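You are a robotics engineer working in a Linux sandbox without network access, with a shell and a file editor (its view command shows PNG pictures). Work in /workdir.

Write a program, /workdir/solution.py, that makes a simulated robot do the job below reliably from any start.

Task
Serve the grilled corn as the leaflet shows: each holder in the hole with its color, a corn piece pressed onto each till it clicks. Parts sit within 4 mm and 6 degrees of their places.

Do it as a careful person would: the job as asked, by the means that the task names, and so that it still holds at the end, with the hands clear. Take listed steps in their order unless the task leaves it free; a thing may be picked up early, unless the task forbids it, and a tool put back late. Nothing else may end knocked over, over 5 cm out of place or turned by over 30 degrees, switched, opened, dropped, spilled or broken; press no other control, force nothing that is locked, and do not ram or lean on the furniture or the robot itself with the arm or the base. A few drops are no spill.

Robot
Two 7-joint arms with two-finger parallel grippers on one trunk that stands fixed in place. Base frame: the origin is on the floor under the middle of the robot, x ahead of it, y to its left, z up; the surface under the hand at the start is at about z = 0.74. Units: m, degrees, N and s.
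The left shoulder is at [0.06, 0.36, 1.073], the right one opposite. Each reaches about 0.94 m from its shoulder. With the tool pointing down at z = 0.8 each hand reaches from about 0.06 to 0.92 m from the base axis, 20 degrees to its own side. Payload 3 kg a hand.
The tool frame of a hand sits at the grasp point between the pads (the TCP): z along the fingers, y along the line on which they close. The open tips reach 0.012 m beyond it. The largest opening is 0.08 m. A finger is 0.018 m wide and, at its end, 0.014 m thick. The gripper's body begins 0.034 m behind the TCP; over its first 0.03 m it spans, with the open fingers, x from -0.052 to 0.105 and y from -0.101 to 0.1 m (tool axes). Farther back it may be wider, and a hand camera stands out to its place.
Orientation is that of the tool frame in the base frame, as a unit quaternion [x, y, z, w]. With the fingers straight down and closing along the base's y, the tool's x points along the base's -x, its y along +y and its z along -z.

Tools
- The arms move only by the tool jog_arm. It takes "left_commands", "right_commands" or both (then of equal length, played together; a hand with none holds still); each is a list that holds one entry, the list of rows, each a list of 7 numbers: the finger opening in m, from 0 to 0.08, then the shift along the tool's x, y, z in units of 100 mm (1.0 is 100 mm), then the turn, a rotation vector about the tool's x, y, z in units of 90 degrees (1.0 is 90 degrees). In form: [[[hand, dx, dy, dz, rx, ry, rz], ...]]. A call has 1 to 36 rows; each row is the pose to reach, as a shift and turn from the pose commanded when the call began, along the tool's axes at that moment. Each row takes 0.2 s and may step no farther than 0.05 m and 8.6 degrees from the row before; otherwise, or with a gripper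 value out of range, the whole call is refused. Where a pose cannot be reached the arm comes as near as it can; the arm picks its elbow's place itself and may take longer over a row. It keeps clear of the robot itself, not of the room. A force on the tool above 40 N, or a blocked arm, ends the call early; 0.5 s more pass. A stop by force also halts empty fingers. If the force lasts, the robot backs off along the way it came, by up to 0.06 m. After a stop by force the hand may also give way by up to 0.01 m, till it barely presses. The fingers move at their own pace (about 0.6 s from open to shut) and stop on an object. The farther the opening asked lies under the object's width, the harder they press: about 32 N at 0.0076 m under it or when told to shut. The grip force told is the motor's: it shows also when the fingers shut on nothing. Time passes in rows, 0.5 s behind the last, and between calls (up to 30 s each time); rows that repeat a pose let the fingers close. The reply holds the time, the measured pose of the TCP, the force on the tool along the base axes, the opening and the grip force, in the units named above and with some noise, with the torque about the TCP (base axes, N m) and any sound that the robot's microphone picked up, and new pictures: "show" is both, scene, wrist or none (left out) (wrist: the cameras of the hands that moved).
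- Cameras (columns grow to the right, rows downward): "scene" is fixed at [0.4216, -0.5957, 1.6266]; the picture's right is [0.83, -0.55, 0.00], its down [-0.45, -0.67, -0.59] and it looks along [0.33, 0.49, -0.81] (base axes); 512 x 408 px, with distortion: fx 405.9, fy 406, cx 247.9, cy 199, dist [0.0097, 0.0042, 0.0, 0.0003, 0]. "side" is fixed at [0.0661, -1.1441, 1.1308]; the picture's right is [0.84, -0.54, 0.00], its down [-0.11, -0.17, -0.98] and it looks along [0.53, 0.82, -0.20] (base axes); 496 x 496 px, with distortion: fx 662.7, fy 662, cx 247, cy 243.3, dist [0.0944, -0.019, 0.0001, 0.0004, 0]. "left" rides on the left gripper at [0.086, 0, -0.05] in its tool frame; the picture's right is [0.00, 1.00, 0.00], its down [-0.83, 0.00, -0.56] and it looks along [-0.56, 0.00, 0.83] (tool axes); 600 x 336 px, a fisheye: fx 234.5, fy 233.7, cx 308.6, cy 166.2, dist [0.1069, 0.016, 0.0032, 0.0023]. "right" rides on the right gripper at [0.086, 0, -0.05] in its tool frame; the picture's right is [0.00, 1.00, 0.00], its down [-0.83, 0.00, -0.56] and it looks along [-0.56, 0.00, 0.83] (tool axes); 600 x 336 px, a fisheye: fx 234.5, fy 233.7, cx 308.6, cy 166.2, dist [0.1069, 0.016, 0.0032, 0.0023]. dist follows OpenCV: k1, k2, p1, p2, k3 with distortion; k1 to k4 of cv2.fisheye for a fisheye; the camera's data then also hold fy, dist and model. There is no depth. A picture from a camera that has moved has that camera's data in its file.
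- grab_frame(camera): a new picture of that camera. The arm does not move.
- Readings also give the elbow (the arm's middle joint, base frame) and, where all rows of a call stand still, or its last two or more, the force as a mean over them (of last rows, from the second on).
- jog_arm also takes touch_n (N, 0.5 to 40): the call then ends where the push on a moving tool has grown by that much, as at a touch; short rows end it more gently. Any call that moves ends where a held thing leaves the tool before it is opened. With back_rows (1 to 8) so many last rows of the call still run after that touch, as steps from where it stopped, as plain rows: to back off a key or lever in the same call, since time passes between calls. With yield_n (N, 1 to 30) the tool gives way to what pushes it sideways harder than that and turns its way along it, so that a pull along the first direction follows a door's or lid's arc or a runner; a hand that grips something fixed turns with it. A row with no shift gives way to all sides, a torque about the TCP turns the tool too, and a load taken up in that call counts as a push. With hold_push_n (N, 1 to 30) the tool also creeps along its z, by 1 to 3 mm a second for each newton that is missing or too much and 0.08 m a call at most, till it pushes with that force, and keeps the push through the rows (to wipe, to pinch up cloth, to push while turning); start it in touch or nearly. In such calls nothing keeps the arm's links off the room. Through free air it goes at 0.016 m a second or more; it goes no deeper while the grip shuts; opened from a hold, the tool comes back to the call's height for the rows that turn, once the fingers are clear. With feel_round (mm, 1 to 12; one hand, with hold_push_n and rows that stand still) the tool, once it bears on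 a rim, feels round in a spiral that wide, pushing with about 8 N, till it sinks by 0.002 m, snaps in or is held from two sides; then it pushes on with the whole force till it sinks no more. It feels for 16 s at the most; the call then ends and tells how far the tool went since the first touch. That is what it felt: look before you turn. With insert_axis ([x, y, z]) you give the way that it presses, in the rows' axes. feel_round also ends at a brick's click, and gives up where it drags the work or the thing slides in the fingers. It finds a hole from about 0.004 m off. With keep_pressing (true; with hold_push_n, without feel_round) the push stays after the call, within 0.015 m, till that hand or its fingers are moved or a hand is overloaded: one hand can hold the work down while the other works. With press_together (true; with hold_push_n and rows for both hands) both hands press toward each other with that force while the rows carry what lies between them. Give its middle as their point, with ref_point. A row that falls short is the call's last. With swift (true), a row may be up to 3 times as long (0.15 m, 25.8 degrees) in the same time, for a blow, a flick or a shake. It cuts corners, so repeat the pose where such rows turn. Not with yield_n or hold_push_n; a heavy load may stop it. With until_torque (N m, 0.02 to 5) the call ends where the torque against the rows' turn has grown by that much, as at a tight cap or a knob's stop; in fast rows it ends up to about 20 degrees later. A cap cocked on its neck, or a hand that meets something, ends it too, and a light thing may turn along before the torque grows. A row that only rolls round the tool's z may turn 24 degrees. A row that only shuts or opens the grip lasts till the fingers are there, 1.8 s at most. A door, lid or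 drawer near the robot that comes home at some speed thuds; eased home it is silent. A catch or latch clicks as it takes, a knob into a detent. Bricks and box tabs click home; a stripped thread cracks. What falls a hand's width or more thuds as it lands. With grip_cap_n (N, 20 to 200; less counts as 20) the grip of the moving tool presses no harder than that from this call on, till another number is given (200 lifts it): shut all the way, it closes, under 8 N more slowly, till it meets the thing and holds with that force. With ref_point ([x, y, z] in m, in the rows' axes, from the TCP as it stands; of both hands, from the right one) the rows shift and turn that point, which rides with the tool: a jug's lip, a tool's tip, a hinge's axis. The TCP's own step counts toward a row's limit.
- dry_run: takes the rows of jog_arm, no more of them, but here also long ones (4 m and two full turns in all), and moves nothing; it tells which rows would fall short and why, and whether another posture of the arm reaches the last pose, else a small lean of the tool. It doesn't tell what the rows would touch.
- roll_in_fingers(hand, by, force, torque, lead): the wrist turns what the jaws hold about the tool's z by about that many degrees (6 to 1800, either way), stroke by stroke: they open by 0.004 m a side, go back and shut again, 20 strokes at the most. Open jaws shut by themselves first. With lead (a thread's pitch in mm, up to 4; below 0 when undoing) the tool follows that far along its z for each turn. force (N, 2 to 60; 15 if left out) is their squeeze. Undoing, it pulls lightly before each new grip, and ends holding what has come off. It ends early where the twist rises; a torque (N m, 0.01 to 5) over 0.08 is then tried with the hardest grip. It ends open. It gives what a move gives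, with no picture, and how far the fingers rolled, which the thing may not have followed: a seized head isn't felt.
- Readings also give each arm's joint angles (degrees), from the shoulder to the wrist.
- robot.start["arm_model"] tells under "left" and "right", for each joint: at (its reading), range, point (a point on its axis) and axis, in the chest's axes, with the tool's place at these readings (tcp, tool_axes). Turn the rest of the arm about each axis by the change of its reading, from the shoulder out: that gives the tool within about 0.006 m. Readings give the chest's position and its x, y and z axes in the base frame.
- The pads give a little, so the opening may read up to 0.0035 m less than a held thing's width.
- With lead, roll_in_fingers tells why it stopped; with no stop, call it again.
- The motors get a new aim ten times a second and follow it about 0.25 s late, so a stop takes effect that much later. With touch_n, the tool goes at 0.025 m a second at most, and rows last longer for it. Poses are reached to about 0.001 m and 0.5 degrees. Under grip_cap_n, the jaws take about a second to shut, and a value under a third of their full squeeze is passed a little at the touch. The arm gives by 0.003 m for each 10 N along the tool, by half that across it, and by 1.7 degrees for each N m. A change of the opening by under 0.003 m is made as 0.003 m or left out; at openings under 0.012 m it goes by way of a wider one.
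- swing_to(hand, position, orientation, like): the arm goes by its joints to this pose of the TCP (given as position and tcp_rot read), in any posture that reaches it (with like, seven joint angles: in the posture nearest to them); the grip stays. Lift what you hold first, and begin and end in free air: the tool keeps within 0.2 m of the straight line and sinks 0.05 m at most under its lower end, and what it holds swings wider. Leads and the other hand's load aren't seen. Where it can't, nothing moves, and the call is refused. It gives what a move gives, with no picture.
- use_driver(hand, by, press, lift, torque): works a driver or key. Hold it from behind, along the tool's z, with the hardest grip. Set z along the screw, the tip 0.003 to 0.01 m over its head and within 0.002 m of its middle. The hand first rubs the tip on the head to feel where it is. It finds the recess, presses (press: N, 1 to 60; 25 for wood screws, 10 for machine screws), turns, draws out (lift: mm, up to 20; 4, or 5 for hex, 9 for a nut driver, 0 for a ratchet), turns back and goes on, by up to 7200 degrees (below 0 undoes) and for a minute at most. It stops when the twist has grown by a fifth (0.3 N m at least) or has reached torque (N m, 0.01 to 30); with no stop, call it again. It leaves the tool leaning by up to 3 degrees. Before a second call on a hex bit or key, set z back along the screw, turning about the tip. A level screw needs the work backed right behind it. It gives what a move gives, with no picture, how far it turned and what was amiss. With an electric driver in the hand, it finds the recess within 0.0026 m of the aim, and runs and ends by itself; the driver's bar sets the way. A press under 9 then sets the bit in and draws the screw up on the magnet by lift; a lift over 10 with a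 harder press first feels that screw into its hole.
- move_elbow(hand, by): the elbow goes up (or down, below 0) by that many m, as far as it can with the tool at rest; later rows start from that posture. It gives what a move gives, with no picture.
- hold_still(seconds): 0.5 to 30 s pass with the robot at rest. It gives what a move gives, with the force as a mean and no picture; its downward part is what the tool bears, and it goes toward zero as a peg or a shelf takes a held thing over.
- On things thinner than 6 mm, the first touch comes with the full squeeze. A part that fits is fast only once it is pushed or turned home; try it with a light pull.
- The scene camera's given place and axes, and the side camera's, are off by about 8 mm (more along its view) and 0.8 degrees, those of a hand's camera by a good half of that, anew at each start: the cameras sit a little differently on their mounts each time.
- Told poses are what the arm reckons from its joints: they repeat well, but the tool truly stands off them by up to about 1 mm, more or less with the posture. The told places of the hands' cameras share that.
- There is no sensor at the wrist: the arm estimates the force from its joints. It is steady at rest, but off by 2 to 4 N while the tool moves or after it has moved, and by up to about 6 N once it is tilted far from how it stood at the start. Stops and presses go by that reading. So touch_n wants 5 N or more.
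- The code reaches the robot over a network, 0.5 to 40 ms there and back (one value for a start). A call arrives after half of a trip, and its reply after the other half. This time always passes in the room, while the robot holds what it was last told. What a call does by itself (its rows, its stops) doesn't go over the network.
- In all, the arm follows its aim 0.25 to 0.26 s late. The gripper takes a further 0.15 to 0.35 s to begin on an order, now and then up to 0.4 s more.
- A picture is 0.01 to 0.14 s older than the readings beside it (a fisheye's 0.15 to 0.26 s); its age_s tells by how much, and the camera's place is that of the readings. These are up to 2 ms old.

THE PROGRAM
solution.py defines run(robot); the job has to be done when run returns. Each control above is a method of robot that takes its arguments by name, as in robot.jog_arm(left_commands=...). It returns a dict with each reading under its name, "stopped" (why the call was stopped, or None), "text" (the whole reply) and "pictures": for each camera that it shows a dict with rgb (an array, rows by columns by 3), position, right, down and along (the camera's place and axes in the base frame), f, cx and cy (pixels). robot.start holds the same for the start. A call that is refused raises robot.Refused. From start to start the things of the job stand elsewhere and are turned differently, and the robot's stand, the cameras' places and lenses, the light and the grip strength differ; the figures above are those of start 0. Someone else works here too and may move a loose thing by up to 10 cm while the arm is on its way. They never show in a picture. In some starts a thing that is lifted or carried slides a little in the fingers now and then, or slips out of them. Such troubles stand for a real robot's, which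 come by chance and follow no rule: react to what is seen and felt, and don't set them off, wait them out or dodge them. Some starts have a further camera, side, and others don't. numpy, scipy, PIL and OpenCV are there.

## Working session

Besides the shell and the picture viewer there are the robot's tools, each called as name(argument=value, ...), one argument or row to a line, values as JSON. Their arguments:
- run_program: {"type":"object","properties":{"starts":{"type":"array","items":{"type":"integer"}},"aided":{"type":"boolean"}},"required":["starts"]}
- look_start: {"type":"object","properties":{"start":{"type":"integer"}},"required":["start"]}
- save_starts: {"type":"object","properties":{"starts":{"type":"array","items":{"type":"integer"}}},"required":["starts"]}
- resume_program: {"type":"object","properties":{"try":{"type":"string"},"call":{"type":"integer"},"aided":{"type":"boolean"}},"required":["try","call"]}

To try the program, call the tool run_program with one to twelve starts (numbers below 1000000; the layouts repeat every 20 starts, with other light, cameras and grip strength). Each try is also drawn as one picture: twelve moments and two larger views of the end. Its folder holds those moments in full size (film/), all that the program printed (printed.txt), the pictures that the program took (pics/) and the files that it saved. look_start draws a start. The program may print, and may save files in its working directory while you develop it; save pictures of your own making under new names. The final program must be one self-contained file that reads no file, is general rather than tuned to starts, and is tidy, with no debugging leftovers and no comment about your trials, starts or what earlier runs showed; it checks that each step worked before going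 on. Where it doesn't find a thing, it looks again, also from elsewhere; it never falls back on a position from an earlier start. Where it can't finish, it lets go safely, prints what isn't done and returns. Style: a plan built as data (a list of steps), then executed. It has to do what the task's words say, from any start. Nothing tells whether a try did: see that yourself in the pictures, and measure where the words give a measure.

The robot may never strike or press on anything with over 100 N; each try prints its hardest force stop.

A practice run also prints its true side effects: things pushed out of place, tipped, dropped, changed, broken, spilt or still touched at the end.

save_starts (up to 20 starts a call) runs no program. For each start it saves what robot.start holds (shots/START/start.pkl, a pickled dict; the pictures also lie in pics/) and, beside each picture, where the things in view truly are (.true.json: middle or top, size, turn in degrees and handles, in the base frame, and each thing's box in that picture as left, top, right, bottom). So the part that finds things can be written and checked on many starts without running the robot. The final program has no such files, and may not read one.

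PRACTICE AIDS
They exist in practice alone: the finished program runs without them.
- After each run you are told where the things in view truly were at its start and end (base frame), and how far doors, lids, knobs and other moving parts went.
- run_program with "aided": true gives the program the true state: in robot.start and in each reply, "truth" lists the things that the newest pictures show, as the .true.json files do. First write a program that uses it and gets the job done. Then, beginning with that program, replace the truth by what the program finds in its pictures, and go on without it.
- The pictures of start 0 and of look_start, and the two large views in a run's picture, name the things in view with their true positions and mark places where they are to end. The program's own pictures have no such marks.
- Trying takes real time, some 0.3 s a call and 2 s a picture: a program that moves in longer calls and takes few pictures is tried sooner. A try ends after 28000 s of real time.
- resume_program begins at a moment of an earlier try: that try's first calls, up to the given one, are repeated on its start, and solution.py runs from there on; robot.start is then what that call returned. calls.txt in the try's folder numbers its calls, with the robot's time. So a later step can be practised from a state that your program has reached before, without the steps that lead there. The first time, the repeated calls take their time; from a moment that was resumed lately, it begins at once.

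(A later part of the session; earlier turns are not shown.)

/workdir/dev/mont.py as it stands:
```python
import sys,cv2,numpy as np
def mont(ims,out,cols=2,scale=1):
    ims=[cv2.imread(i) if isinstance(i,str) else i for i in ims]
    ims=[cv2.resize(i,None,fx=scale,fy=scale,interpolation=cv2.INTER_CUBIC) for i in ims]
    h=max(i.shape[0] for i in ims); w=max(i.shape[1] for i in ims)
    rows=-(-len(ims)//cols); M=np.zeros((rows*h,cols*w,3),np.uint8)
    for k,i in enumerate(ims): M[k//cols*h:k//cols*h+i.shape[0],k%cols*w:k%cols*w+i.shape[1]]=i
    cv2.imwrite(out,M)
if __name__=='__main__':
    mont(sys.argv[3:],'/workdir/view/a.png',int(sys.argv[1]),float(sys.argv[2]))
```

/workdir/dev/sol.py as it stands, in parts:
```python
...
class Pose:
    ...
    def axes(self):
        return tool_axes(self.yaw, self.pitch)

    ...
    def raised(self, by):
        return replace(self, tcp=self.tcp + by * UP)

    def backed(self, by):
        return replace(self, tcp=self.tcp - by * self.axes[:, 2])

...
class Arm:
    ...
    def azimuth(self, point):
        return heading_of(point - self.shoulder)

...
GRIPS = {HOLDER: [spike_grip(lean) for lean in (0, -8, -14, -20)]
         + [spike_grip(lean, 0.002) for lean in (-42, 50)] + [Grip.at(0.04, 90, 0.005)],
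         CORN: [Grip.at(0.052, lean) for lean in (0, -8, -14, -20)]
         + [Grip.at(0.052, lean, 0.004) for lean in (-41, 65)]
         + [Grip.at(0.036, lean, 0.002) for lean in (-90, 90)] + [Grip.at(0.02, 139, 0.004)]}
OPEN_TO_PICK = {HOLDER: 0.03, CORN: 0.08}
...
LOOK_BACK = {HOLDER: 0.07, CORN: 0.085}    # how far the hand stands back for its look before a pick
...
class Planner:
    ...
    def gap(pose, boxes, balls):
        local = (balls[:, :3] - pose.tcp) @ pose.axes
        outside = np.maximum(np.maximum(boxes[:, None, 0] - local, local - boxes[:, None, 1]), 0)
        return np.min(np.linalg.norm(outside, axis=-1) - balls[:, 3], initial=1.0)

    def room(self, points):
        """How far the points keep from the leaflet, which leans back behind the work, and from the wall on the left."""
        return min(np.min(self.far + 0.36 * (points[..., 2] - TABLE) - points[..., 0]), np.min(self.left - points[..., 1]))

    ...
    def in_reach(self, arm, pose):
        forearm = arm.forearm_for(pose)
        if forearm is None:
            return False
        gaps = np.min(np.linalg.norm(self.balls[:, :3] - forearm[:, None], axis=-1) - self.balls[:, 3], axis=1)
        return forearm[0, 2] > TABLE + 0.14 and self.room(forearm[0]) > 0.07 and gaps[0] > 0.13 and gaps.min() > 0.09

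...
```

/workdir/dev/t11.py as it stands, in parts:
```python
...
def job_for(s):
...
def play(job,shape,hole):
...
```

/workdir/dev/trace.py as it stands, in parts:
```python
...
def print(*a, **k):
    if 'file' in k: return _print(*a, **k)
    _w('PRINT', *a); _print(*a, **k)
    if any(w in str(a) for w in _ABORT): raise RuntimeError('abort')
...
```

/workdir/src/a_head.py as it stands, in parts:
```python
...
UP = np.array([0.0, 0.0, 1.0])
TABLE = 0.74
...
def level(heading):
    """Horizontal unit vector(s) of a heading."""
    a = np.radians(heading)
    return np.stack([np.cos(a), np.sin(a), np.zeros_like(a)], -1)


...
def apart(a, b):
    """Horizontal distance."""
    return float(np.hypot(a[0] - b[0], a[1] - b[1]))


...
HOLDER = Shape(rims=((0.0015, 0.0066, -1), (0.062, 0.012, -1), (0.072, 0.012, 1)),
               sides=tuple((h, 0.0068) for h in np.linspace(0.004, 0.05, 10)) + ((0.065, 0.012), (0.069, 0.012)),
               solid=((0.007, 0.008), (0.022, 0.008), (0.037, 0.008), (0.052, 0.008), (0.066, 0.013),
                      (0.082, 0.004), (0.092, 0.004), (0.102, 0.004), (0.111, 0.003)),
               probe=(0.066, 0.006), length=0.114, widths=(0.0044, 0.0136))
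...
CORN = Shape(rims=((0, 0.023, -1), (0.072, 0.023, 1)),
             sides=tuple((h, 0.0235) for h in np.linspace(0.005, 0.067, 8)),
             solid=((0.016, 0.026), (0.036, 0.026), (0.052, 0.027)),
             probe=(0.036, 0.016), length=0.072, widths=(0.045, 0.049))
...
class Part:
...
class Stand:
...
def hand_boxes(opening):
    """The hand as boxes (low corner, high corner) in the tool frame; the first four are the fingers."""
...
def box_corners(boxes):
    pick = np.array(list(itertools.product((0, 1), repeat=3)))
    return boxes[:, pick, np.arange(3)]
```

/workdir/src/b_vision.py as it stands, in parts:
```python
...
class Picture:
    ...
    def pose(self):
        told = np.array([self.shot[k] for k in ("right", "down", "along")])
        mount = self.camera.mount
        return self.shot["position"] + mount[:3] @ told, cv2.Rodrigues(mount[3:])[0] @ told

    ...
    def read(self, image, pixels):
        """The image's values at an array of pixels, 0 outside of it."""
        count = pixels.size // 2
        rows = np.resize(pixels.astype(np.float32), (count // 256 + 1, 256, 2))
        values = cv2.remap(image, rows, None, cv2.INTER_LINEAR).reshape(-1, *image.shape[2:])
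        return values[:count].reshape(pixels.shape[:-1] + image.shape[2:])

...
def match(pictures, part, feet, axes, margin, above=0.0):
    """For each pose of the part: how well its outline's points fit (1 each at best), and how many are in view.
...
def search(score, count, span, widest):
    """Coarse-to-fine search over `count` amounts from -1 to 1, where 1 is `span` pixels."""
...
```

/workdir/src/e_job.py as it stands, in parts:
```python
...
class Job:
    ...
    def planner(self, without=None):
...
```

run_program(
  starts=[44,48,51,1,7,12,18,15],
  aided=true,
)

```text
start 44: the program crashed; ended at 2246 s after 900 calls; force stops 0; side effects: none; picture: runs/019_start44/film.png
truly, at the start (base frame, m): corn stand middle [0.681, -0.203, 0.763], turned 15.0 degrees; red corn holder middle [0.643, 0.272, 0.801], turned -79.0 degrees; white corn holder middle [0.784, 0.177, 0.801], turned -79.0 degrees; blue corn holder middle [0.666, 0.154, 0.801], turned -79.0 degrees; green corn holder middle [0.761, 0.295, 0.801], turned -79.0 degrees; purple corn holder middle [0.713, 0.224, 0.801], turned -79.0 degrees; grilled corn piece middle [0.784, -0.374, 0.78], turned 90.0 degrees; grilled corn piece middle [0.784, -0.506, 0.78], turned 90.0 degrees; grilled corn piece middle [0.718, -0.44, 0.78], turned 90.0 degrees; grilled corn piece middle [0.652, -0.374, 0.78], turned 90.0 degrees; grilled corn piece middle [0.522, -0.505, 0.764], turned 55.0 degrees; brown prep tray middle [0.718, -0.44, 0.745], turned -90.0 degrees
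truly, at the end (base frame, m): corn stand middle [0.681, -0.203, 0.763], turned 15.0 degrees; red corn holder middle [0.559, -0.21, 0.812], turned -119.0 degrees; white corn holder middle [0.63, -0.243, 0.812], turned -111.0 degrees; blue corn holder middle [0.628, 0.171, 0.757], turned -33.0 degrees; green corn holder middle [0.693, 0.131, 0.757], turned -160.0 degrees; purple corn holder middle [0.79, -0.148, 0.812], turned -132.0 degrees; grilled corn piece middle [0.784, -0.374, 0.78], turned 90.0 degrees; grilled corn piece middle [0.784, -0.506, 0.78], turned 90.0 degrees; grilled corn piece middle [0.718, -0.44, 0.78], turned 90.0 degrees; grilled corn piece middle [0.652, -0.374, 0.78], turned 90.0 degrees; grilled corn piece middle [0.522, -0.505, 0.764], turned 55.0 degrees
rozen runpy>", line 203, in _run_module_as_main
  File "<frozen runpy>", line 88, in _run_code
  File "solution.py", line 1563, in run
    try: _run(robot)
         ~~~~^^^^^^^
  File "solution.py", line 1496, in run
    job.attempt(action, *arguments)
    ~~~~~~~~~~~^^^^^^^^^^^^^^^^^^^^
  File "solution.py", line 1429, in attempt
    action(*arguments)
    ~~~~~~^^^^^^^^^^^^
  File "solution.py", line 1456, in fill
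    worked = self.attempt(self.look_again, shape, hole)
  File "solution.py", line 1429, in attempt
    action(*arguments)
    ~~~~~~^^^^^^^^^^^^
  File "solution.py", line 1208, in look_again
    self.find_loose(shape, pictures + self.survey_anew())
    ~~~~~~~~~~~~~~~^^^^^^^^^^^^^^^^^^^^^^^^^^^^^^^^^^^^^^
  File "solution.py", line 1174, in find_loose
    pictures = pictures + self.survey_anew()
                          ~~~~~~~~~~~~~~~~^^
  File "solution.py", line 1168, in survey_anew
    return [picture for arm in sorted(self.arms, key=self.is_parked) for picture in self.survey(arm, views)]
                                                                                    ~~~~~~~~~~~^^^^^^^^^^^^
  File "solution.py", line 1097, in survey
    return [self.look_from(arm, Pose(np.array(place) * [1, -arm.sense, 1], 0.0, pitch)) for place, pitch in views]
            ~~~~~~~~~~~~~~^^^^^^^^^^^^^^^^^^^^^^^^^^^^^^^^^^^^^^^^^^^^^^^^^^^^^^^^^^^^^
  File "solution.py", line 1091, in look_from
    self.travel(arm, pose)
    ~~~~~~~~~~~^^^^^^^^^^^
  File "solution.py", line 1048, in travel
    self.fly(arm, goal)
    ~~~~~~~~^^^^^^^^^^^
  File "solution.py", line 1071, in fly
    arm.move(pose)
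    ~~~~~~~~^^^^^^
  File "solution.py", line 817, in move
    stopped = self.slide(goal, step)["stopped"]
              ~~~~~~~~~~^^^^^^^^^^^^
  File "solution.py", line 807, in slide
    reply = self.jog([[*(pose.tcp - self.tcp) @ self.axes * 10,
                       *Rotation.from_matrix(self.axes.T @ pose.axes).as_rotvec(degrees=True) / 90]
                      for pose in poses], **options)
  File "solution.py", line 788, in jog
    return self.command(self.robot.jog_arm, **commands, **options)
           ~~~~~~~~~~~~^^^^^^^^^^^^^^^^^^^^^^^^^^^^^^^^^^^^^^^^^^^
  File "solution.py", line 1542, in _j
    if _S['n'] > 900: raise RuntimeError('too many calls')
                      ^^^^^^^^^^^^^^^^^^^^^^^^^^^^^^^^^^^^
RuntimeError: too many calls

start 48: the program ran to its end; ended at 1412 s after 645 calls; force stops 0; side effects: grilled cob3 was dropped, not set down; grilled cob5 was dropped, not set down; grilled cob4 was dropped, not set down; picture: runs/019_start48/film.png
truly, at the start (base frame, m): corn stand middle [0.622, -0.021, 0.763], turned 106.0 degrees; red corn holder middle [0.607, 0.375, 0.801], turned -94.0 degrees; white corn holder middle [0.718, 0.246, 0.801], turned -94.0 degrees; blue corn holder middle [0.599, 0.255, 0.801], turned -94.0 degrees; green corn holder middle [0.727, 0.366, 0.801], turned -94.0 degrees; purple corn holder middle [0.663, 0.31, 0.801], turned -94.0 degrees; grilled corn piece middle [0.734, -0.274, 0.78], turned 90.0 degrees; grilled corn piece middle [0.734, -0.406, 0.78], turned 90.0 degrees; grilled corn piece middle [0.668, -0.34, 0.78], turned 90.0 degrees; grilled corn piece middle [0.602, -0.274, 0.78], turned 90.0 degrees; grilled corn piece middle [0.493, -0.334, 0.764], turned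 -100.0 degrees; brown prep tray middle [0.668, -0.34, 0.745], turned -90.0 degrees; black prep tray middle [0.663, 0.31, 0.752], turned -94.0 degrees; napkin middle [0.626, -0.634, 0.757], its own corners [[0.604, -0.635, 0.74], [0.559, -0.707, 0.741], [0.653, -0.636, 0.741], [0.661, -0.51, 0.743]], 23% lying open
truly, at the end (base frame, m): corn stand middle [0.622, -0.021, 0.763], turned 106.0 degrees; red corn holder middle [0.559, 0.176, 0.752], turned -70.0 degrees; white corn holder middle [0.662, -0.073, 0.812], turned -120.0 degrees; blue corn holder middle [0.598, -0.028, 0.812], turned -119.0 degrees; green corn holder middle [0.63, 0.043, 0.812], turned -154.0 degrees; purple corn holder middle [0.565, 0.087, 0.812], turned -118.0 degrees; grilled corn piece middle [0.565, 0.087, 0.865], turned 93.0 degrees; grilled corn piece middle [0.662, -0.073, 0.865], turned 135.0 degrees; grilled corn piece middle [0.686, -0.194, 0.763], turned -81.0 degrees; grilled corn piece middle [0.63, 0.043, 0.865], turned 89.0 degrees; grilled corn piece middle [0.598, -0.028, 0.865], turned -12.0 degrees; napkin middle [0.626, -0.634, 0.757], its own corners [[0.604, -0.635, 0.74], [0.559, -0.707, 0.741], [0.653, -0.636, 0.741], [0.661, -0.51, 0.743]], 23% lying open
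deliver: dropped
fetch: no way was found to the red hole
fetch: no way was found to the red hole
fetch: no way was found to the red hole
fetch: no way was found to the red hole
fetch: no way was found to the red hole
fetch: no way was found to the red hole
fetch: no way was found to the red hole
fetch: no way was found to the red hole
fetch: no way was found to the red hole
fetch: no way was found to the red hole
fetch: no way was found to the red hole
fetch: no way was found to the red hole
fetch: no way was found to the red hole
deliver: dropped
deliver: dropped
deliver: dropped
Not done: the red holder is not in its hole; no corn piece is on the red holder

start 51: the program ran to its end; ended at 1221 s after 599 calls; force stops 0; side effects: none; picture: runs/019_start51/film.png
truly, at the start (base frame, m): corn stand middle [0.65, -0.009, 0.763], turned 16.0 degrees; red corn holder middle [0.646, 0.337, 0.801], turned -93.0 degrees; white corn holder middle [0.76, 0.212, 0.801], turned -93.0 degrees; blue corn holder middle [0.64, 0.217, 0.801], turned -93.0 degrees; green corn holder middle [0.765, 0.332, 0.801], turned -93.0 degrees; purple corn holder middle [0.703, 0.274, 0.801], turned -93.0 degrees; grilled corn piece middle [0.793, -0.274, 0.78], turned 88.0 degrees; grilled corn piece middle [0.79, -0.405, 0.78], turned 88.0 degrees; grilled corn piece middle [0.725, -0.338, 0.78], turned 88.0 degrees; grilled corn piece middle [0.661, -0.27, 0.78], turned 88.0 degrees; grilled corn piece middle [0.489, -0.387, 0.764], turned 95.0 degrees; brown prep tray middle [0.725, -0.338, 0.745], turned -92.0 degrees; napkin middle [0.676, -0.634, 0.757], its own corners [[0.654, -0.635, 0.74], [0.609, -0.707, 0.741], [0.703, -0.636, 0.741], [0.711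, -0.51, 0.743]], 23% lying open; black prep tray middle [0.703, 0.274, 0.752], turned -93.0 degrees
truly, at the end (base frame, m): corn stand middle [0.65, -0.009, 0.763], turned 16.0 degrees; red corn holder middle [0.528, -0.018, 0.812], turned -129.0 degrees; white corn holder middle [0.599, -0.05, 0.812], turned -142.0 degrees; blue corn holder middle [0.643, 0.015, 0.812], turned -114.0 degrees; green corn holder middle [0.715, -0.016, 0.812], turned -91.0 degrees; purple corn holder middle [0.758, 0.049, 0.812], turned -93.0 degrees; grilled corn piece middle [0.758, 0.049, 0.865], turned 97.0 degrees; grilled corn piece middle [0.643, 0.015, 0.865], turned 109.0 degrees; grilled corn piece middle [0.715, -0.016, 0.865], turned 114.0 degrees; grilled corn piece middle [0.673, -0.198, 0.782], turned 92.0 degrees; grilled corn piece middle [0.599, -0.05, 0.865], turned 168.0 degrees; napkin middle [0.676, -0.634, 0.757], its own corners [[0.654, -0.635, 0.74], [0.609, -0.707, 0.741], [0.703, -0.636, 0.741], [0.711, -0.51, 0.743]], 23% lying open
deliver: dropped
deliver: dropped
deliver: dropped
deliver: dropped
fetch: no corn part is in sight
fetch: no corn part is in sight
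Not done: no corn piece is on the red holder

start 1: the program ran to its end; ended at 1285 s after 576 calls; force stops 0; side effects: none; picture: runs/019_start1/film.png
truly, at the start (base frame, m): corn stand middle [0.631, 0.002, 0.763], turned 169.0 degrees; red corn holder middle [0.621, 0.44, 0.801], turned -98.0 degrees; white corn holder middle [0.723, 0.304, 0.801], turned -98.0 degrees; blue corn holder middle [0.604, 0.321, 0.801], turned -98.0 degrees; green corn holder middle [0.74, 0.423, 0.801], turned -98.0 degrees; purple corn holder middle [0.672, 0.372, 0.801], turned -98.0 degrees; grilled corn piece middle [0.739, -0.197, 0.78], turned 87.0 degrees; grilled corn piece middle [0.731, -0.329, 0.78], turned 87.0 degrees; grilled corn piece middle [0.669, -0.259, 0.78], turned 87.0 degrees; grilled corn piece middle [0.607, -0.189, 0.78], turned 87.0 degrees; grilled corn piece middle [0.593, -0.34, 0.768], turned 145.0 degrees; brown prep tray middle [0.669, -0.259, 0.745], turned -93.0 degrees; black prep tray middle [0.672, 0.372, 0.752], turned -98.0 degrees; napkin middle [0.626, -0.534, 0.757], its own corners [[0.604, -0.535, 0.74], [0.559, -0.607, 0.741], [0.653, -0.536, 0.741], [0.661, -0.41, 0.743]], 23% lying open; corn leaflet middle [0.913, 0.08, 0.873], turned -90.0 degrees
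truly, at the end (base frame, m): corn stand middle [0.631, 0.002, 0.763], turned 169.0 degrees; red corn holder middle [0.744, -0.045, 0.812], turned -137.0 degrees; white corn holder middle [0.694, 0.016, 0.812], turned -122.0 degrees; blue corn holder middle [0.626, -0.022, 0.812], turned -128.0 degrees; green corn holder middle [0.576, 0.038, 0.812], turned -136.0 degrees; purple corn holder middle [0.549, 0.201, 0.752], turned -86.0 degrees; grilled corn piece middle [0.744, -0.045, 0.865], turned 99.0 degrees; grilled corn piece middle [0.576, 0.038, 0.865], turned 77.0 degrees; grilled corn piece middle [0.626, -0.022, 0.865], turned 107.0 degrees; grilled corn piece middle [0.694, 0.016, 0.865], turned 105.0 degrees; grilled corn piece middle [0.597, -0.333, 0.768], turned 57.0 degrees; napkin middle [0.626, -0.534, 0.757], its own corners [[0.604, -0.535, 0.74], [0.559, -0.607, 0.741], [0.653, -0.536, 0.741], [0.661, -0.41, 0.743]], 23% lying open; black prep tray middle [0.672, 0.371, 0.752], turned -98.0 degrees
deliver: dropped
deliver: dropped
fetch: no way was found to the purple hole
fetch: no way was found to the purple hole
fetch: no way was found to the purple hole
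fetch: no way was found to the purple hole
fetch: no way was found to the purple hole
fetch: no way was found to the purple hole
fetch: no way was found to the purple hole
fetch: no way was found to the purple hole
fetch: no way was found to the purple hole
fetch: no way was found to the purple hole
fetch: no way was found to the purple hole
fetch: no way was found to the purple hole
fetch: no way was found to the purple hole
deliver: dropped
Not done: the purple holder is not in its hole; no corn piece is on the purple holder

start 7: the program ran to its end; ended at 1338 s after 605 calls; force stops 0; side effects: none; picture: runs/019_start7/film.png
truly, at the start (base frame, m): corn stand middle [0.606, -0.098, 0.763], turned -168.0 degrees; red corn holder middle [0.598, 0.305, 0.801], turned -88.0 degrees; white corn holder middle [0.722, 0.189, 0.801], turned -88.0 degrees; blue corn holder middle [0.602, 0.185, 0.801], turned -88.0 degrees; green corn holder middle [0.718, 0.309, 0.801], turned -88.0 degrees; purple corn holder middle [0.66, 0.247, 0.801], turned -88.0 degrees; grilled corn piece middle [0.737, -0.291, 0.78], turned 87.0 degrees; grilled corn piece middle [0.731, -0.423, 0.78], turned 87.0 degrees; grilled corn piece middle [0.668, -0.354, 0.78], turned 87.0 degrees; grilled corn piece middle [0.605, -0.285, 0.78], turned 87.0 degrees; grilled corn piece middle [0.574, -0.396, 0.768], turned 72.0 degrees; brown prep tray middle [0.668, -0.354, 0.745], turned -93.0 degrees
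truly, at the end (base frame, m): corn stand middle [0.606, -0.098, 0.763], turned -168.0 degrees; red corn holder middle [0.728, -0.098, 0.812], turned -117.0 degrees; white corn holder middle [0.659, -0.061, 0.812], turned -109.0 degrees; blue corn holder middle [0.624, 0.01, 0.769], turned 42.0 degrees; green corn holder middle [0.542, -0.086, 0.812], turned -157.0 degrees; purple corn holder middle [0.494, -0.147, 0.812], turned -127.0 degrees; grilled corn piece middle [0.728, -0.098, 0.865], turned 103.0 degrees; grilled corn piece middle [0.494, -0.147, 0.865], turned 120.0 degrees; grilled corn piece middle [0.542, -0.086, 0.865], turned 116.0 degrees; grilled corn piece middle [0.659, -0.061, 0.865], turned 90.0 degrees; grilled corn piece middle [0.573, -0.396, 0.768], turned 163.0 degrees
deliver: dropped
fetch: no way was found to the blue hole
fetch: no way was found to the blue hole
fetch: no way was found to the blue hole
fetch: no way was found to the blue hole
fetch: no way was found to the blue hole
fetch: no way was found to the blue hole
fetch: no way was found to the blue hole
fetch: the blue part is not between the fingers
fetch: no way was found to the blue hole
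fetch: no way was found to the blue hole
deliver: dropped
fetch: no way was found to the blue hole
deliver: dropped
Not done: the blue holder is not in its hole; no corn piece is on the blue holder

start 12: the program ran to its end; ended at 1129 s after 547 calls; force stops 0; side effects: none; picture: runs/019_start12/film.png
truly, at the start (base frame, m): corn stand middle [0.611, -0.024, 0.763], turned 161.0 degrees; red corn holder middle [0.621, 0.314, 0.801], turned -93.0 degrees; white corn holder middle [0.734, 0.187, 0.801], turned -93.0 degrees; blue corn holder middle [0.614, 0.194, 0.801], turned -93.0 degrees; green corn holder middle [0.741, 0.307, 0.801], turned -93.0 degrees; purple corn holder middle [0.678, 0.25, 0.801], turned -93.0 degrees; grilled corn piece middle [0.728, -0.319, 0.78], turned 89.0 degrees; grilled corn piece middle [0.725, -0.451, 0.78], turned 89.0 degrees; grilled corn piece middle [0.66, -0.383, 0.78], turned 89.0 degrees; grilled corn piece middle [0.596, -0.315, 0.78], turned 89.0 degrees; grilled corn piece middle [0.476, -0.399, 0.764], turned -173.0 degrees; brown prep tray middle [0.66, -0.383, 0.745], turned -91.0 degrees; black prep tray middle [0.678, 0.25, 0.752], turned -93.0 degrees
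truly, at the end (base frame, m): corn stand middle [0.611, -0.024, 0.763], turned 161.0 degrees; red corn holder middle [0.716, -0.087, 0.812], turned -122.0 degrees; white corn holder middle [0.676, -0.02, 0.812], turned -137.0 degrees; blue corn holder middle [0.603, -0.047, 0.812], turned -114.0 degrees; green corn holder middle [0.562, 0.02, 0.812], turned -79.0 degrees; purple corn holder middle [0.489, -0.008, 0.812], turned -123.0 degrees; grilled corn piece middle [0.716, -0.087, 0.865], turned 107.0 degrees; grilled corn piece middle [0.603, -0.047, 0.865], turned 81.0 degrees; grilled corn piece middle [0.562, 0.02, 0.865], turned 128.0 degrees; grilled corn piece middle [0.676, -0.02, 0.865], turned 158.0 degrees; grilled corn piece middle [0.489, -0.008, 0.865], turned 144.0 degrees
deliver: dropped
fetch: the white part is no longer where it was
fetch: the white part is no longer where it was
deliver: dropped
deliver: dropped
deliver: dropped
deliver: the part slipped out of the fingers
The corn is served.

start 18: the program ran to its end; ended at 1636 s after 796 calls; force stops 0; side effects: none; picture: runs/019_start18/film.png
truly, at the start (base frame, m): corn stand middle [0.673, 0.02, 0.763], turned 37.0 degrees; red corn holder middle [0.627, 0.415, 0.801], turned -66.0 degrees; white corn holder middle [0.785, 0.353, 0.801], turned -66.0 degrees; blue corn holder middle [0.676, 0.305, 0.801], turned -66.0 degrees; green corn holder middle [0.737, 0.463, 0.801], turned -66.0 degrees; purple corn holder middle [0.706, 0.384, 0.801], turned -66.0 degrees; grilled corn piece middle [0.77, -0.195, 0.78], turned 95.0 degrees; grilled corn piece middle [0.78, -0.326, 0.78], turned 95.0 degrees; grilled corn piece middle [0.709, -0.266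, 0.78], turned 95.0 degrees; grilled corn piece middle [0.638, -0.205, 0.78], turned 95.0 degrees; grilled corn piece middle [0.642, -0.301, 0.768], turned -100.0 degrees; brown prep tray middle [0.709, -0.266, 0.745], turned -85.0 degrees; black prep tray middle [0.706, 0.384, 0.752], turned -66.0 degrees; napkin middle [0.676, -0.584, 0.757], its own corners [[0.654, -0.585, 0.74], [0.609, -0.657, 0.741], [0.703, -0.586, 0.741], [0.711, -0.46, 0.743]], 23% lying open
truly, at the end (base frame, m): corn stand middle [0.673, 0.02, 0.763], turned 37.0 degrees; red corn holder middle [0.562, -0.031, 0.812], turned -110.0 degrees; white corn holder middle [0.64, -0.036, 0.812], turned -100.0 degrees; blue corn holder middle [0.658, 0.04, 0.812], turned -107.0 degrees; green corn holder middle [0.736, 0.036, 0.812], turned -100.0 degrees; purple corn holder middle [0.755, 0.112, 0.812], turned -117.0 degrees; grilled corn piece middle [0.755, 0.112, 0.865], turned -169.0 degrees; grilled corn piece middle [0.658, 0.04, 0.865], turned 125.0 degrees; grilled corn piece middle [0.736, 0.036, 0.865], turned 116.0 degrees; grilled corn piece middle [0.711, -0.08, 0.764], turned 149.0 degrees; grilled corn piece middle [0.64, -0.036, 0.865], turned -99.0 degrees; napkin middle [0.676, -0.584, 0.757], its own corners [[0.654, -0.585, 0.74], [0.609, -0.657, 0.741], [0.703, -0.586, 0.741], [0.711, -0.46, 0.743]], 23% lying open
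deliver: dropped
deliver: dropped
deliver: dropped
deliver: dropped
fetch: no way was found to the red hole
fetch: no way was found to the red hole
fetch: no way was found to the red hole
fetch: no way was found to the red hole
fetch: no way was found to the red hole
fetch: no way was found to the red hole
fetch: no way was found to the red hole
fetch: no way was found to the red hole
fetch: no way was found to the red hole
fetch: no way was found to the red hole
fetch: no way was found to the red hole
fetch: no way was found to the red hole
fetch: no way was found to the red hole
fetch: no way was found to the red hole
Not done: no corn piece is on the red holder

start 15: the program ran to its end; ended at 997 s after 514 calls; force stops 0; side effects: none; picture: runs/019_start15/film.png
truly, at the start (base frame, m): corn stand middle [0.657, -0.001, 0.763], turned 62.0 degrees; red corn holder middle [0.588, 0.36, 0.801], turned -82.0 degrees; white corn holder middle [0.723, 0.257, 0.801], turned -82.0 degrees; blue corn holder middle [0.604, 0.241, 0.801], turned -82.0 degrees; green corn holder middle [0.707, 0.376, 0.801], turned -82.0 degrees; purple corn holder middle [0.655, 0.308, 0.801], turned -82.0 degrees; grilled corn piece middle [0.731, -0.263, 0.78], turned 87.0 degrees; grilled corn piece middle [0.725, -0.395, 0.78], turned 87.0 degrees; grilled corn piece middle [0.662, -0.326, 0.78], turned 87.0 degrees; grilled corn piece middle [0.599, -0.256, 0.78], turned 87.0 degrees; grilled corn piece middle [0.573, -0.366, 0.768], turned -99.0 degrees; black prep tray middle [0.655, 0.308, 0.752], turned -82.0 degrees; brown prep tray middle [0.662, -0.326, 0.745], turned -93.0 degrees
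truly, at the end (base frame, m): corn stand middle [0.657, -0.001, 0.763], turned 62.0 degrees; red corn holder middle [0.578, -0.095, 0.812], turned -124.0 degrees; white corn holder middle [0.65, -0.065, 0.812], turned -110.0 degrees; blue corn holder middle [0.635, 0.011, 0.812], turned -100.0 degrees; green corn holder middle [0.707, 0.04, 0.812], turned -111.0 degrees; purple corn holder middle [0.692, 0.117, 0.812], turned -98.0 degrees; grilled corn piece middle [0.692, 0.117, 0.865], turned 100.0 degrees; grilled corn piece middle [0.635, 0.011, 0.865], turned 123.0 degrees; grilled corn piece middle [0.707, 0.04, 0.865], turned 144.0 degrees; grilled corn piece middle [0.65, -0.065, 0.865], turned 149.0 degrees; grilled corn piece middle [0.577, -0.095, 0.865], turned 44.0 degrees; napkin middle [0.626, -0.634, 0.757], its own corners [[0.604, -0.635, 0.74], [0.558, -0.707, 0.741], [0.653, -0.636, 0.741], [0.661, -0.51, 0.743]], 23% lying open
deliver: dropped
deliver: dropped
deliver: dropped
deliver: dropped
The corn is served.
```

```bash
cd /workdir; python3 - <<'EOF'
import cv2,glob,sys
sys.path.insert(0,'dev')
from mont import mont
ims=[cv2.resize(cv2.imread(sorted(glob.glob(f'runs/019_start{s}/film/*'))[-1])[:,70:570],None,fx=1.1,fy=1.1) for s in (44,48,51,1,7,18)]
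mont(ims,'view/a.png',3,1)
EOF
for s in 44 48 1 7; do echo == $s; grep -E "PRINT|DROP|TRANSFER| L-?[0-9]" runs/019_start$s/trace.txt | uniq -f2 | cut -c1-130 | head -9; done
```

```text
== 44
            corn@[ 521.7 -505.2  765.5] L55 sc 0.84 err [-0.3 -0.2  1.5] tilt 90/90 
   73 #42 TRANSFER left green lean 0 pick yaw -5 pitch 0 -> red [ 558.  -211.1  812.3] 
  126 #56    !! DROP green [674.6  80.1 954.8]
  128 #57 PRINT deliver: dropped
            corn@[ 521.7 -505.2  765.5] L55 sc 0.84 err [-0.3 -0.2  1.5] tilt 90/90 
  256 #108 TRANSFER left purple lean 0 pick yaw 3 pitch 0 -> red [ 557.9 -211.1  812.3] 
  318 #131 TRANSFER right purple lean 0 pick yaw 17 pitch 0 -> purple [ 789.2 -147.2  812.3] 
  355 #155 TRANSFER left white lean -14 pick yaw -14 pitch -14 -> white [ 629.  -243.3  812.3] 
  397 #181 TRANSFER right blue lean -8 pick yaw 40 pitch -8 -> blue [ 673.5 -179.2  812.3] 
== 48
            corn@[ 494.7 -334.3  765.5] L79 sc 0.82 err [ 1.7 -0.3  1.5] tilt 90/90 
   72 #40 TRANSFER left red lean 0 pick yaw 2 pitch 0 -> red [ 631.4 -144.   812.1] 
  116 #53    !! DROP red [614.2 202.4 954.3]
  118 #54 PRINT deliver: dropped
            corn@[ 494.7 -334.3  765.5] L79 sc 0.82 err [ 1.7 -0.3  1.5] tilt 90/90 
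            red@[555.8 182.3 751.3] L-165 sc 0.79 err [-1.2 -0.7 -0.7] tilt 85/85 
  158 #76 PRINT fetch: no way was found to the red hole
            corn@[ 494.7 -334.3  765.5] L79 sc 0.82 err [ 1.7 -0.3  1.5] tilt 90/90 
            red@[556.2 183.1 751.3] L-165 sc 0.85 err [-0.8  0.1 -0.7] tilt 85/85 
== 1
            corn@[ 594.9 -340.4  765.5] L147 sc 0.95 err [ 1.9 -0.4 -2.5] tilt 90/90 
   71 #40 TRANSFER left red lean -8 pick yaw 8 pitch -8 -> red [744.6 -44.4 812.7] 
  138 #67 TRANSFER left white lean 0 pick yaw -5 pitch 0 -> white [694.9  15.9 812.7] 
  156 #78    !! DROP white [696.8  37.6 956.8]
  158 #79 PRINT deliver: dropped
            corn@[ 594.9 -340.4  765.5] L147 sc 0.95 err [ 1.9 -0.4 -2.5] tilt 90/90 
  192 #99 TRANSFER left white lean 0 pick yaw -27 pitch 0 -> white [694.8  15.1 812.7] 
  256 #122 TRANSFER left blue lean 0 pick yaw -4 pitch 0 -> blue [626.7 -23.  812.7] 
  294 #144 TRANSFER left green lean 0 pick yaw 5 pitch 0 -> green [576.8  37.1 812.7] 
== 7
            corn@[ 576.4 -394.4  765.5] L74 sc 0.94 err [ 2.4  1.6 -2.5] tilt 90/90 
   74 #41 TRANSFER left red lean -8 pick yaw -6 pitch -8 -> red [728.4 -96.6 812.3] 
  140 #67 TRANSFER left blue lean 0 pick yaw -18 pitch 0 -> blue [ 611.1 -122.   812.3] 
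  156 #78    !! DROP blue [603.9 119.2 954.6]
  158 #79 PRINT deliver: dropped
            corn@[ 576.4 -394.4  765.5] L74 sc 0.94 err [ 2.4  1.6 -2.5] tilt 90/90 
            blue@[637.7 157.9 758.4] L76 sc 0.91 err [-1.3  1.9  1.4] tilt 94/90 
  199 #102 PRINT fetch: no way was found to the blue hole
            corn@[ 576.4 -394.4  765.5] L74 sc 0.94 err [ 2.4  1.6 -2.5] tilt 90/90 
```

View /workdir/view/a.png

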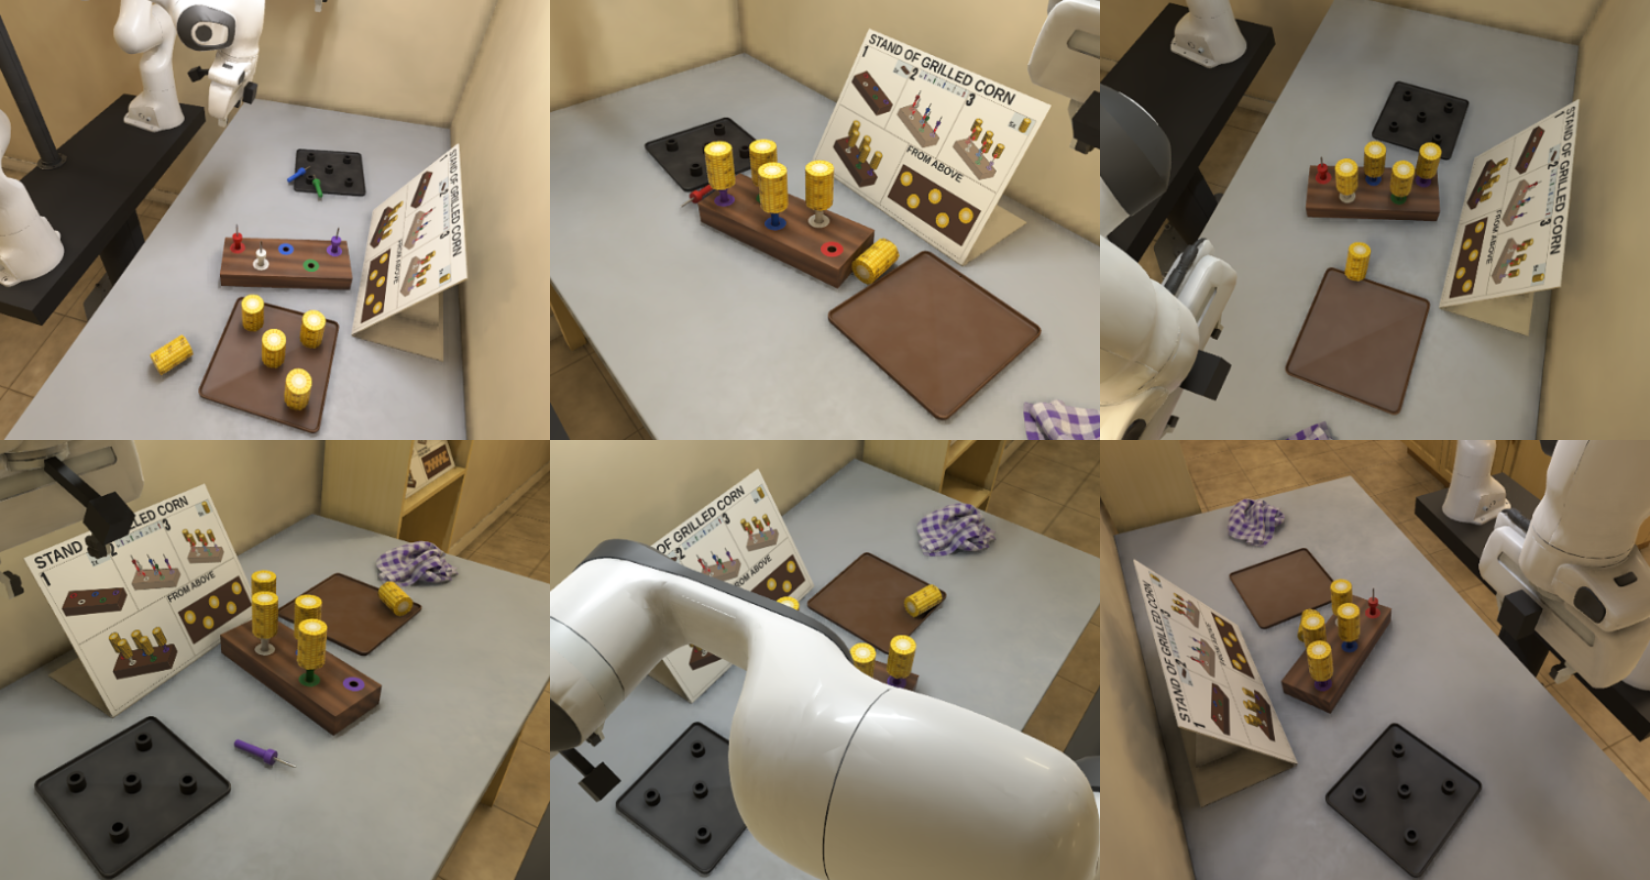

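```bash
cd /workdir/dev; cat > st.py <<'EOF'
from rv import *
import t11,re,ast
def state(run,n):
    """job as it stood at the last again/stock at or before call n"""
    s=int(run.split('start')[1]); job=t11.job_for(s%20); job.planner(); lines=open(f'../runs/{run}/trace.txt').read().split('\n')
    cols=ast.literal_eval(re.search(r"\('.*'\)",[l for l in lines if ' cal ' in l][-1]).group(0))
    blk=None; done={HOLDER:set(),CORN:set()}
    for i,l in enumerate(lines):
        m=re.match(r'\s*\d+ #(\d+) (again|stock) \[(.*)\] (\S+)',l)
        if m and int(m.group(1))<=n: blk=i; M=m
    job.stand=Stand(np.array(M.group(3).split(),float)/1000,float(M.group(4)),cols); job.loose=[]
    for l in lines[blk+1:]:
        m=re.match(r'\s+(\w+)@\[(.*?)\]( L(\S+)| INV)? sc (\S+).*?(tilt \S+/(\d+))?\s*$',l)
        if not m: break
        sh=CORN if m.group(1)=='corn' else HOLDER; c=np.array(m.group(2).split(),float)/1000; t=np.radians(float(m.group(7) or (90 if m.group(4) else 0)))
        ax=np.sin(t)*level(float(m.group(4)))+np.cos(t)*UP if m.group(4) else UP
        job.loose.append(Part(sh,m.group(1),c-ax*sh.length/2,ax,float(m.group(5)),True))
    for l in lines[:blk]:
        m=re.match(r'\s*\d+ #\d+   seated (\w+)@\[(.*?)\] sc (\S+)',l)
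        if m and float(m.group(3))>.6:
            c=np.array(m.group(2).split(),float)/1000; h=min(cols,key=lambda h:apart(job.stand.hole(h),c)); job.done[CORN if m.group(1)=='corn' else HOLDER].add(h)
    return job
def why(job,part):
    pl=job.planner(part)
    for arm in job.arms:
        for g in GRIPS[part.shape]:
            if part.lying and abs(g.lean)<25: continue
            az=arm.azimuth(part.middle); o=[]
            for turned in (-180,0,180) if part.lying else (0,):
                p=g.pose(part,az+turned)
                if not -43<p.pitch<68: continue
                way=[p,p.backed(LOOK_BACK[part.shape]),p.raised(.12)]; op=OPEN_TO_PICK[part.shape]
                c=p.tcp+box_corners(hand_boxes(op))@p.axes.T
                o.append('y%.0f p%.0f tip %.1f body %.0f gap %.0f/%.0f room %.0f reach %s'%(p.yaw-az,p.pitch,(c[:4,:,2].min()-TABLE)*1e3,(c[4:,:,2].min()-TABLE)*1e3,*[pl.gap(w,hand_boxes(op),pl.balls)*1e3 for w in way[:2]],pl.room(c)*1e3,[int(pl.in_reach(arm,w)) for w in way]))
            print(' ',arm.side[0],g.lean,' | '.join(o))
if __name__=='__main__':
    for a in sys.argv[1:]:
        run,n,col,hole=a.split(':'); job=state(run,int(n)); print(a,job.done[HOLDER],job.done[CORN])
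        for p in job.loose:
            if p.colour==col: print(p.middle,p.axis); why(job,p)
        print(t11.play(job,CORN if col=='corn' else HOLDER,hole))
EOF
python3 st.py 019_start48:76:red:red 019_start1:330:purple:purple 019_start7:102:blue:blue 019_start18:700:corn:red 019_start44:800:green:green 2>&1 | cut -c1-200
```

```text
019_start48:76:red:red set() set()
[0.56 0.18 0.75] [-0.96 -0.26  0.09]
  l -42 y-145 p43 tip 0.8 body 11 gap -0/41 room 233 reach [0, 0, 0] | y215 p43 tip 0.8 body 11 gap -0/41 room 233 reach [0, 0, 0]
  l 50 y35 p-35 tip 0.8 body -9 gap -1/40 room 232 reach [0, 0, 0]
  l 90 y35 p5 tip 2.1 body 47 gap -6/8 room 157 reach [1, 1, 1]
  r -42 y-213 p43 tip 0.8 body 11 gap -0/41 room 233 reach [0, 0, 0] | y147 p43 tip 0.8 body 11 gap -0/41 room 233 reach [1, 1, 1]
  r 50 y-33 p-35 tip 0.8 body -9 gap -1/40 room 232 reach [1, 1, 1]
  r 90 y-33 p5 tip 2.1 body 47 gap -6/8 room 157 reach [1, 1, 1]
 FAIL
019_start1:330:purple:purple {'white', 'blue', 'red', 'green'} set()
[0.55 0.2  0.75] [-0.99 -0.1   0.09]
  l -42 y-156 p43 tip 0.8 body 11 gap -2/56 room 268 reach [0, 0, 0] | y204 p43 tip 0.8 body 11 gap -2/56 room 268 reach [0, 0, 0]
  l 50 y24 p-35 tip 0.8 body -9 gap -2/57 room 267 reach [0, 0, 0]
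  l 90 y24 p5 tip 2.1 body 47 gap 20/59 room 189 reach [1, 1, 1]
  r -42 y-223 p43 tip 0.8 body 11 gap -2/56 room 268 reach [0, 0, 0] | y137 p43 tip 0.8 body 11 gap -2/56 room 268 reach [1, 1, 1]
  r 50 y-43 p-35 tip 0.8 body -9 gap -2/57 room 267 reach [1, 1, 1]
  r 90 y-43 p5 tip 2.1 body 47 gap 20/59 room 189 reach [1, 1, 1]
 FAIL
019_start7:102:blue:blue {'red'} set()
[0.64 0.16 0.76] [0.24 0.97 0.  ]
  l -42 y-265 p48 tip 5.0 body 9 gap -13/-4 room 25 reach [0, 0, 0] | y95 p48 tip 5.0 body 9 gap -13/-4 room 25 reach [0, 1, 1]
  l 50 y-85 p-40 tip 5.0 body -15 gap -13/-4 room 29 reach [0, 1, 1]
  l 90 y-85 p0 tip 11.4 body 57 gap -12/23 room 57 reach [1, 1, 1]
  r -42 y34 p48 tip 5.0 body 9 gap -13/-4 room 25 reach [0, 0, 0]
  r 50 y-146 p-40 tip 5.0 body -15 gap -13/-4 room 29 reach [0, 0, 0] | y214 p-40 tip 5.0 body -15 gap -13/-4 room 29 reach [0, 0, 0]
  r 90 y-146 p0 tip 11.4 body 57 gap -12/23 room 57 reach [0, 0, 0] | y214 p0 tip 11.4 body 57 gap -12/23 room 57 reach [0, 0, 0]
 FAIL
019_start18:700:corn:red {'green', 'purple', 'white', 'blue', 'red'} {'purple', 'blue', 'white', 'green'}
[ 0.71 -0.08  0.77] [0.52 0.86 0.  ]
  l -41 y-267 p49 tip 13.5 body 16 gap -27/-27 room -9 reach [0, 0, 0] | y93 p49 tip 13.5 body 16 gap -27/-27 room -9 reach [0, 0, 0]
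  l 65 y-87 p-25 tip 14.4 body 25 gap -27/-23 room 23 reach [0, 1, 1]
  l -90 y-267 p0 tip 15.5 body 62 gap -27/-22 room 47 reach [0, 0, 0] | y93 p0 tip 15.5 body 62 gap -27/-22 room 47 reach [0, 1, 1]
  l 90 y-87 p0 tip 15.5 body 62 gap -27/-22 room 47 reach [0, 1, 1]
  l 139 y-87 p49 tip 13.5 body 16 gap -12/32 room 75 reach [0, 0, 0]
  r -41 y36 p49 tip 13.5 body 16 gap -27/-27 room -9 reach [0, 0, 0]
  r 65 y-144 p-25 tip 14.4 body 25 gap -27/-23 room 23 reach [0, 0, 0] | y216 p-25 tip 14.4 body 25 gap -27/-23 room 23 reach [0, 0, 0]
  r -90 y36 p0 tip 15.5 body 62 gap -27/-22 room 47 reach [0, 1, 1]
  r 90 y-144 p0 tip 15.5 body 62 gap -27/-22 room 47 reach [0, 0, 0] | y216 p0 tip 15.5 body 62 gap -27/-22 room 47 reach [0, 0, 0]
  r 139 y-144 p49 tip 13.5 body 16 gap -12/32 room 75 reach [0, 0, 1] | y216 p49 tip 13.5 body 16 gap -12/32 room 75 reach [0, 0, 0]
 FAIL
019_start44:800:green:green {'purple', 'white', 'red'} set()
 FAIL
```

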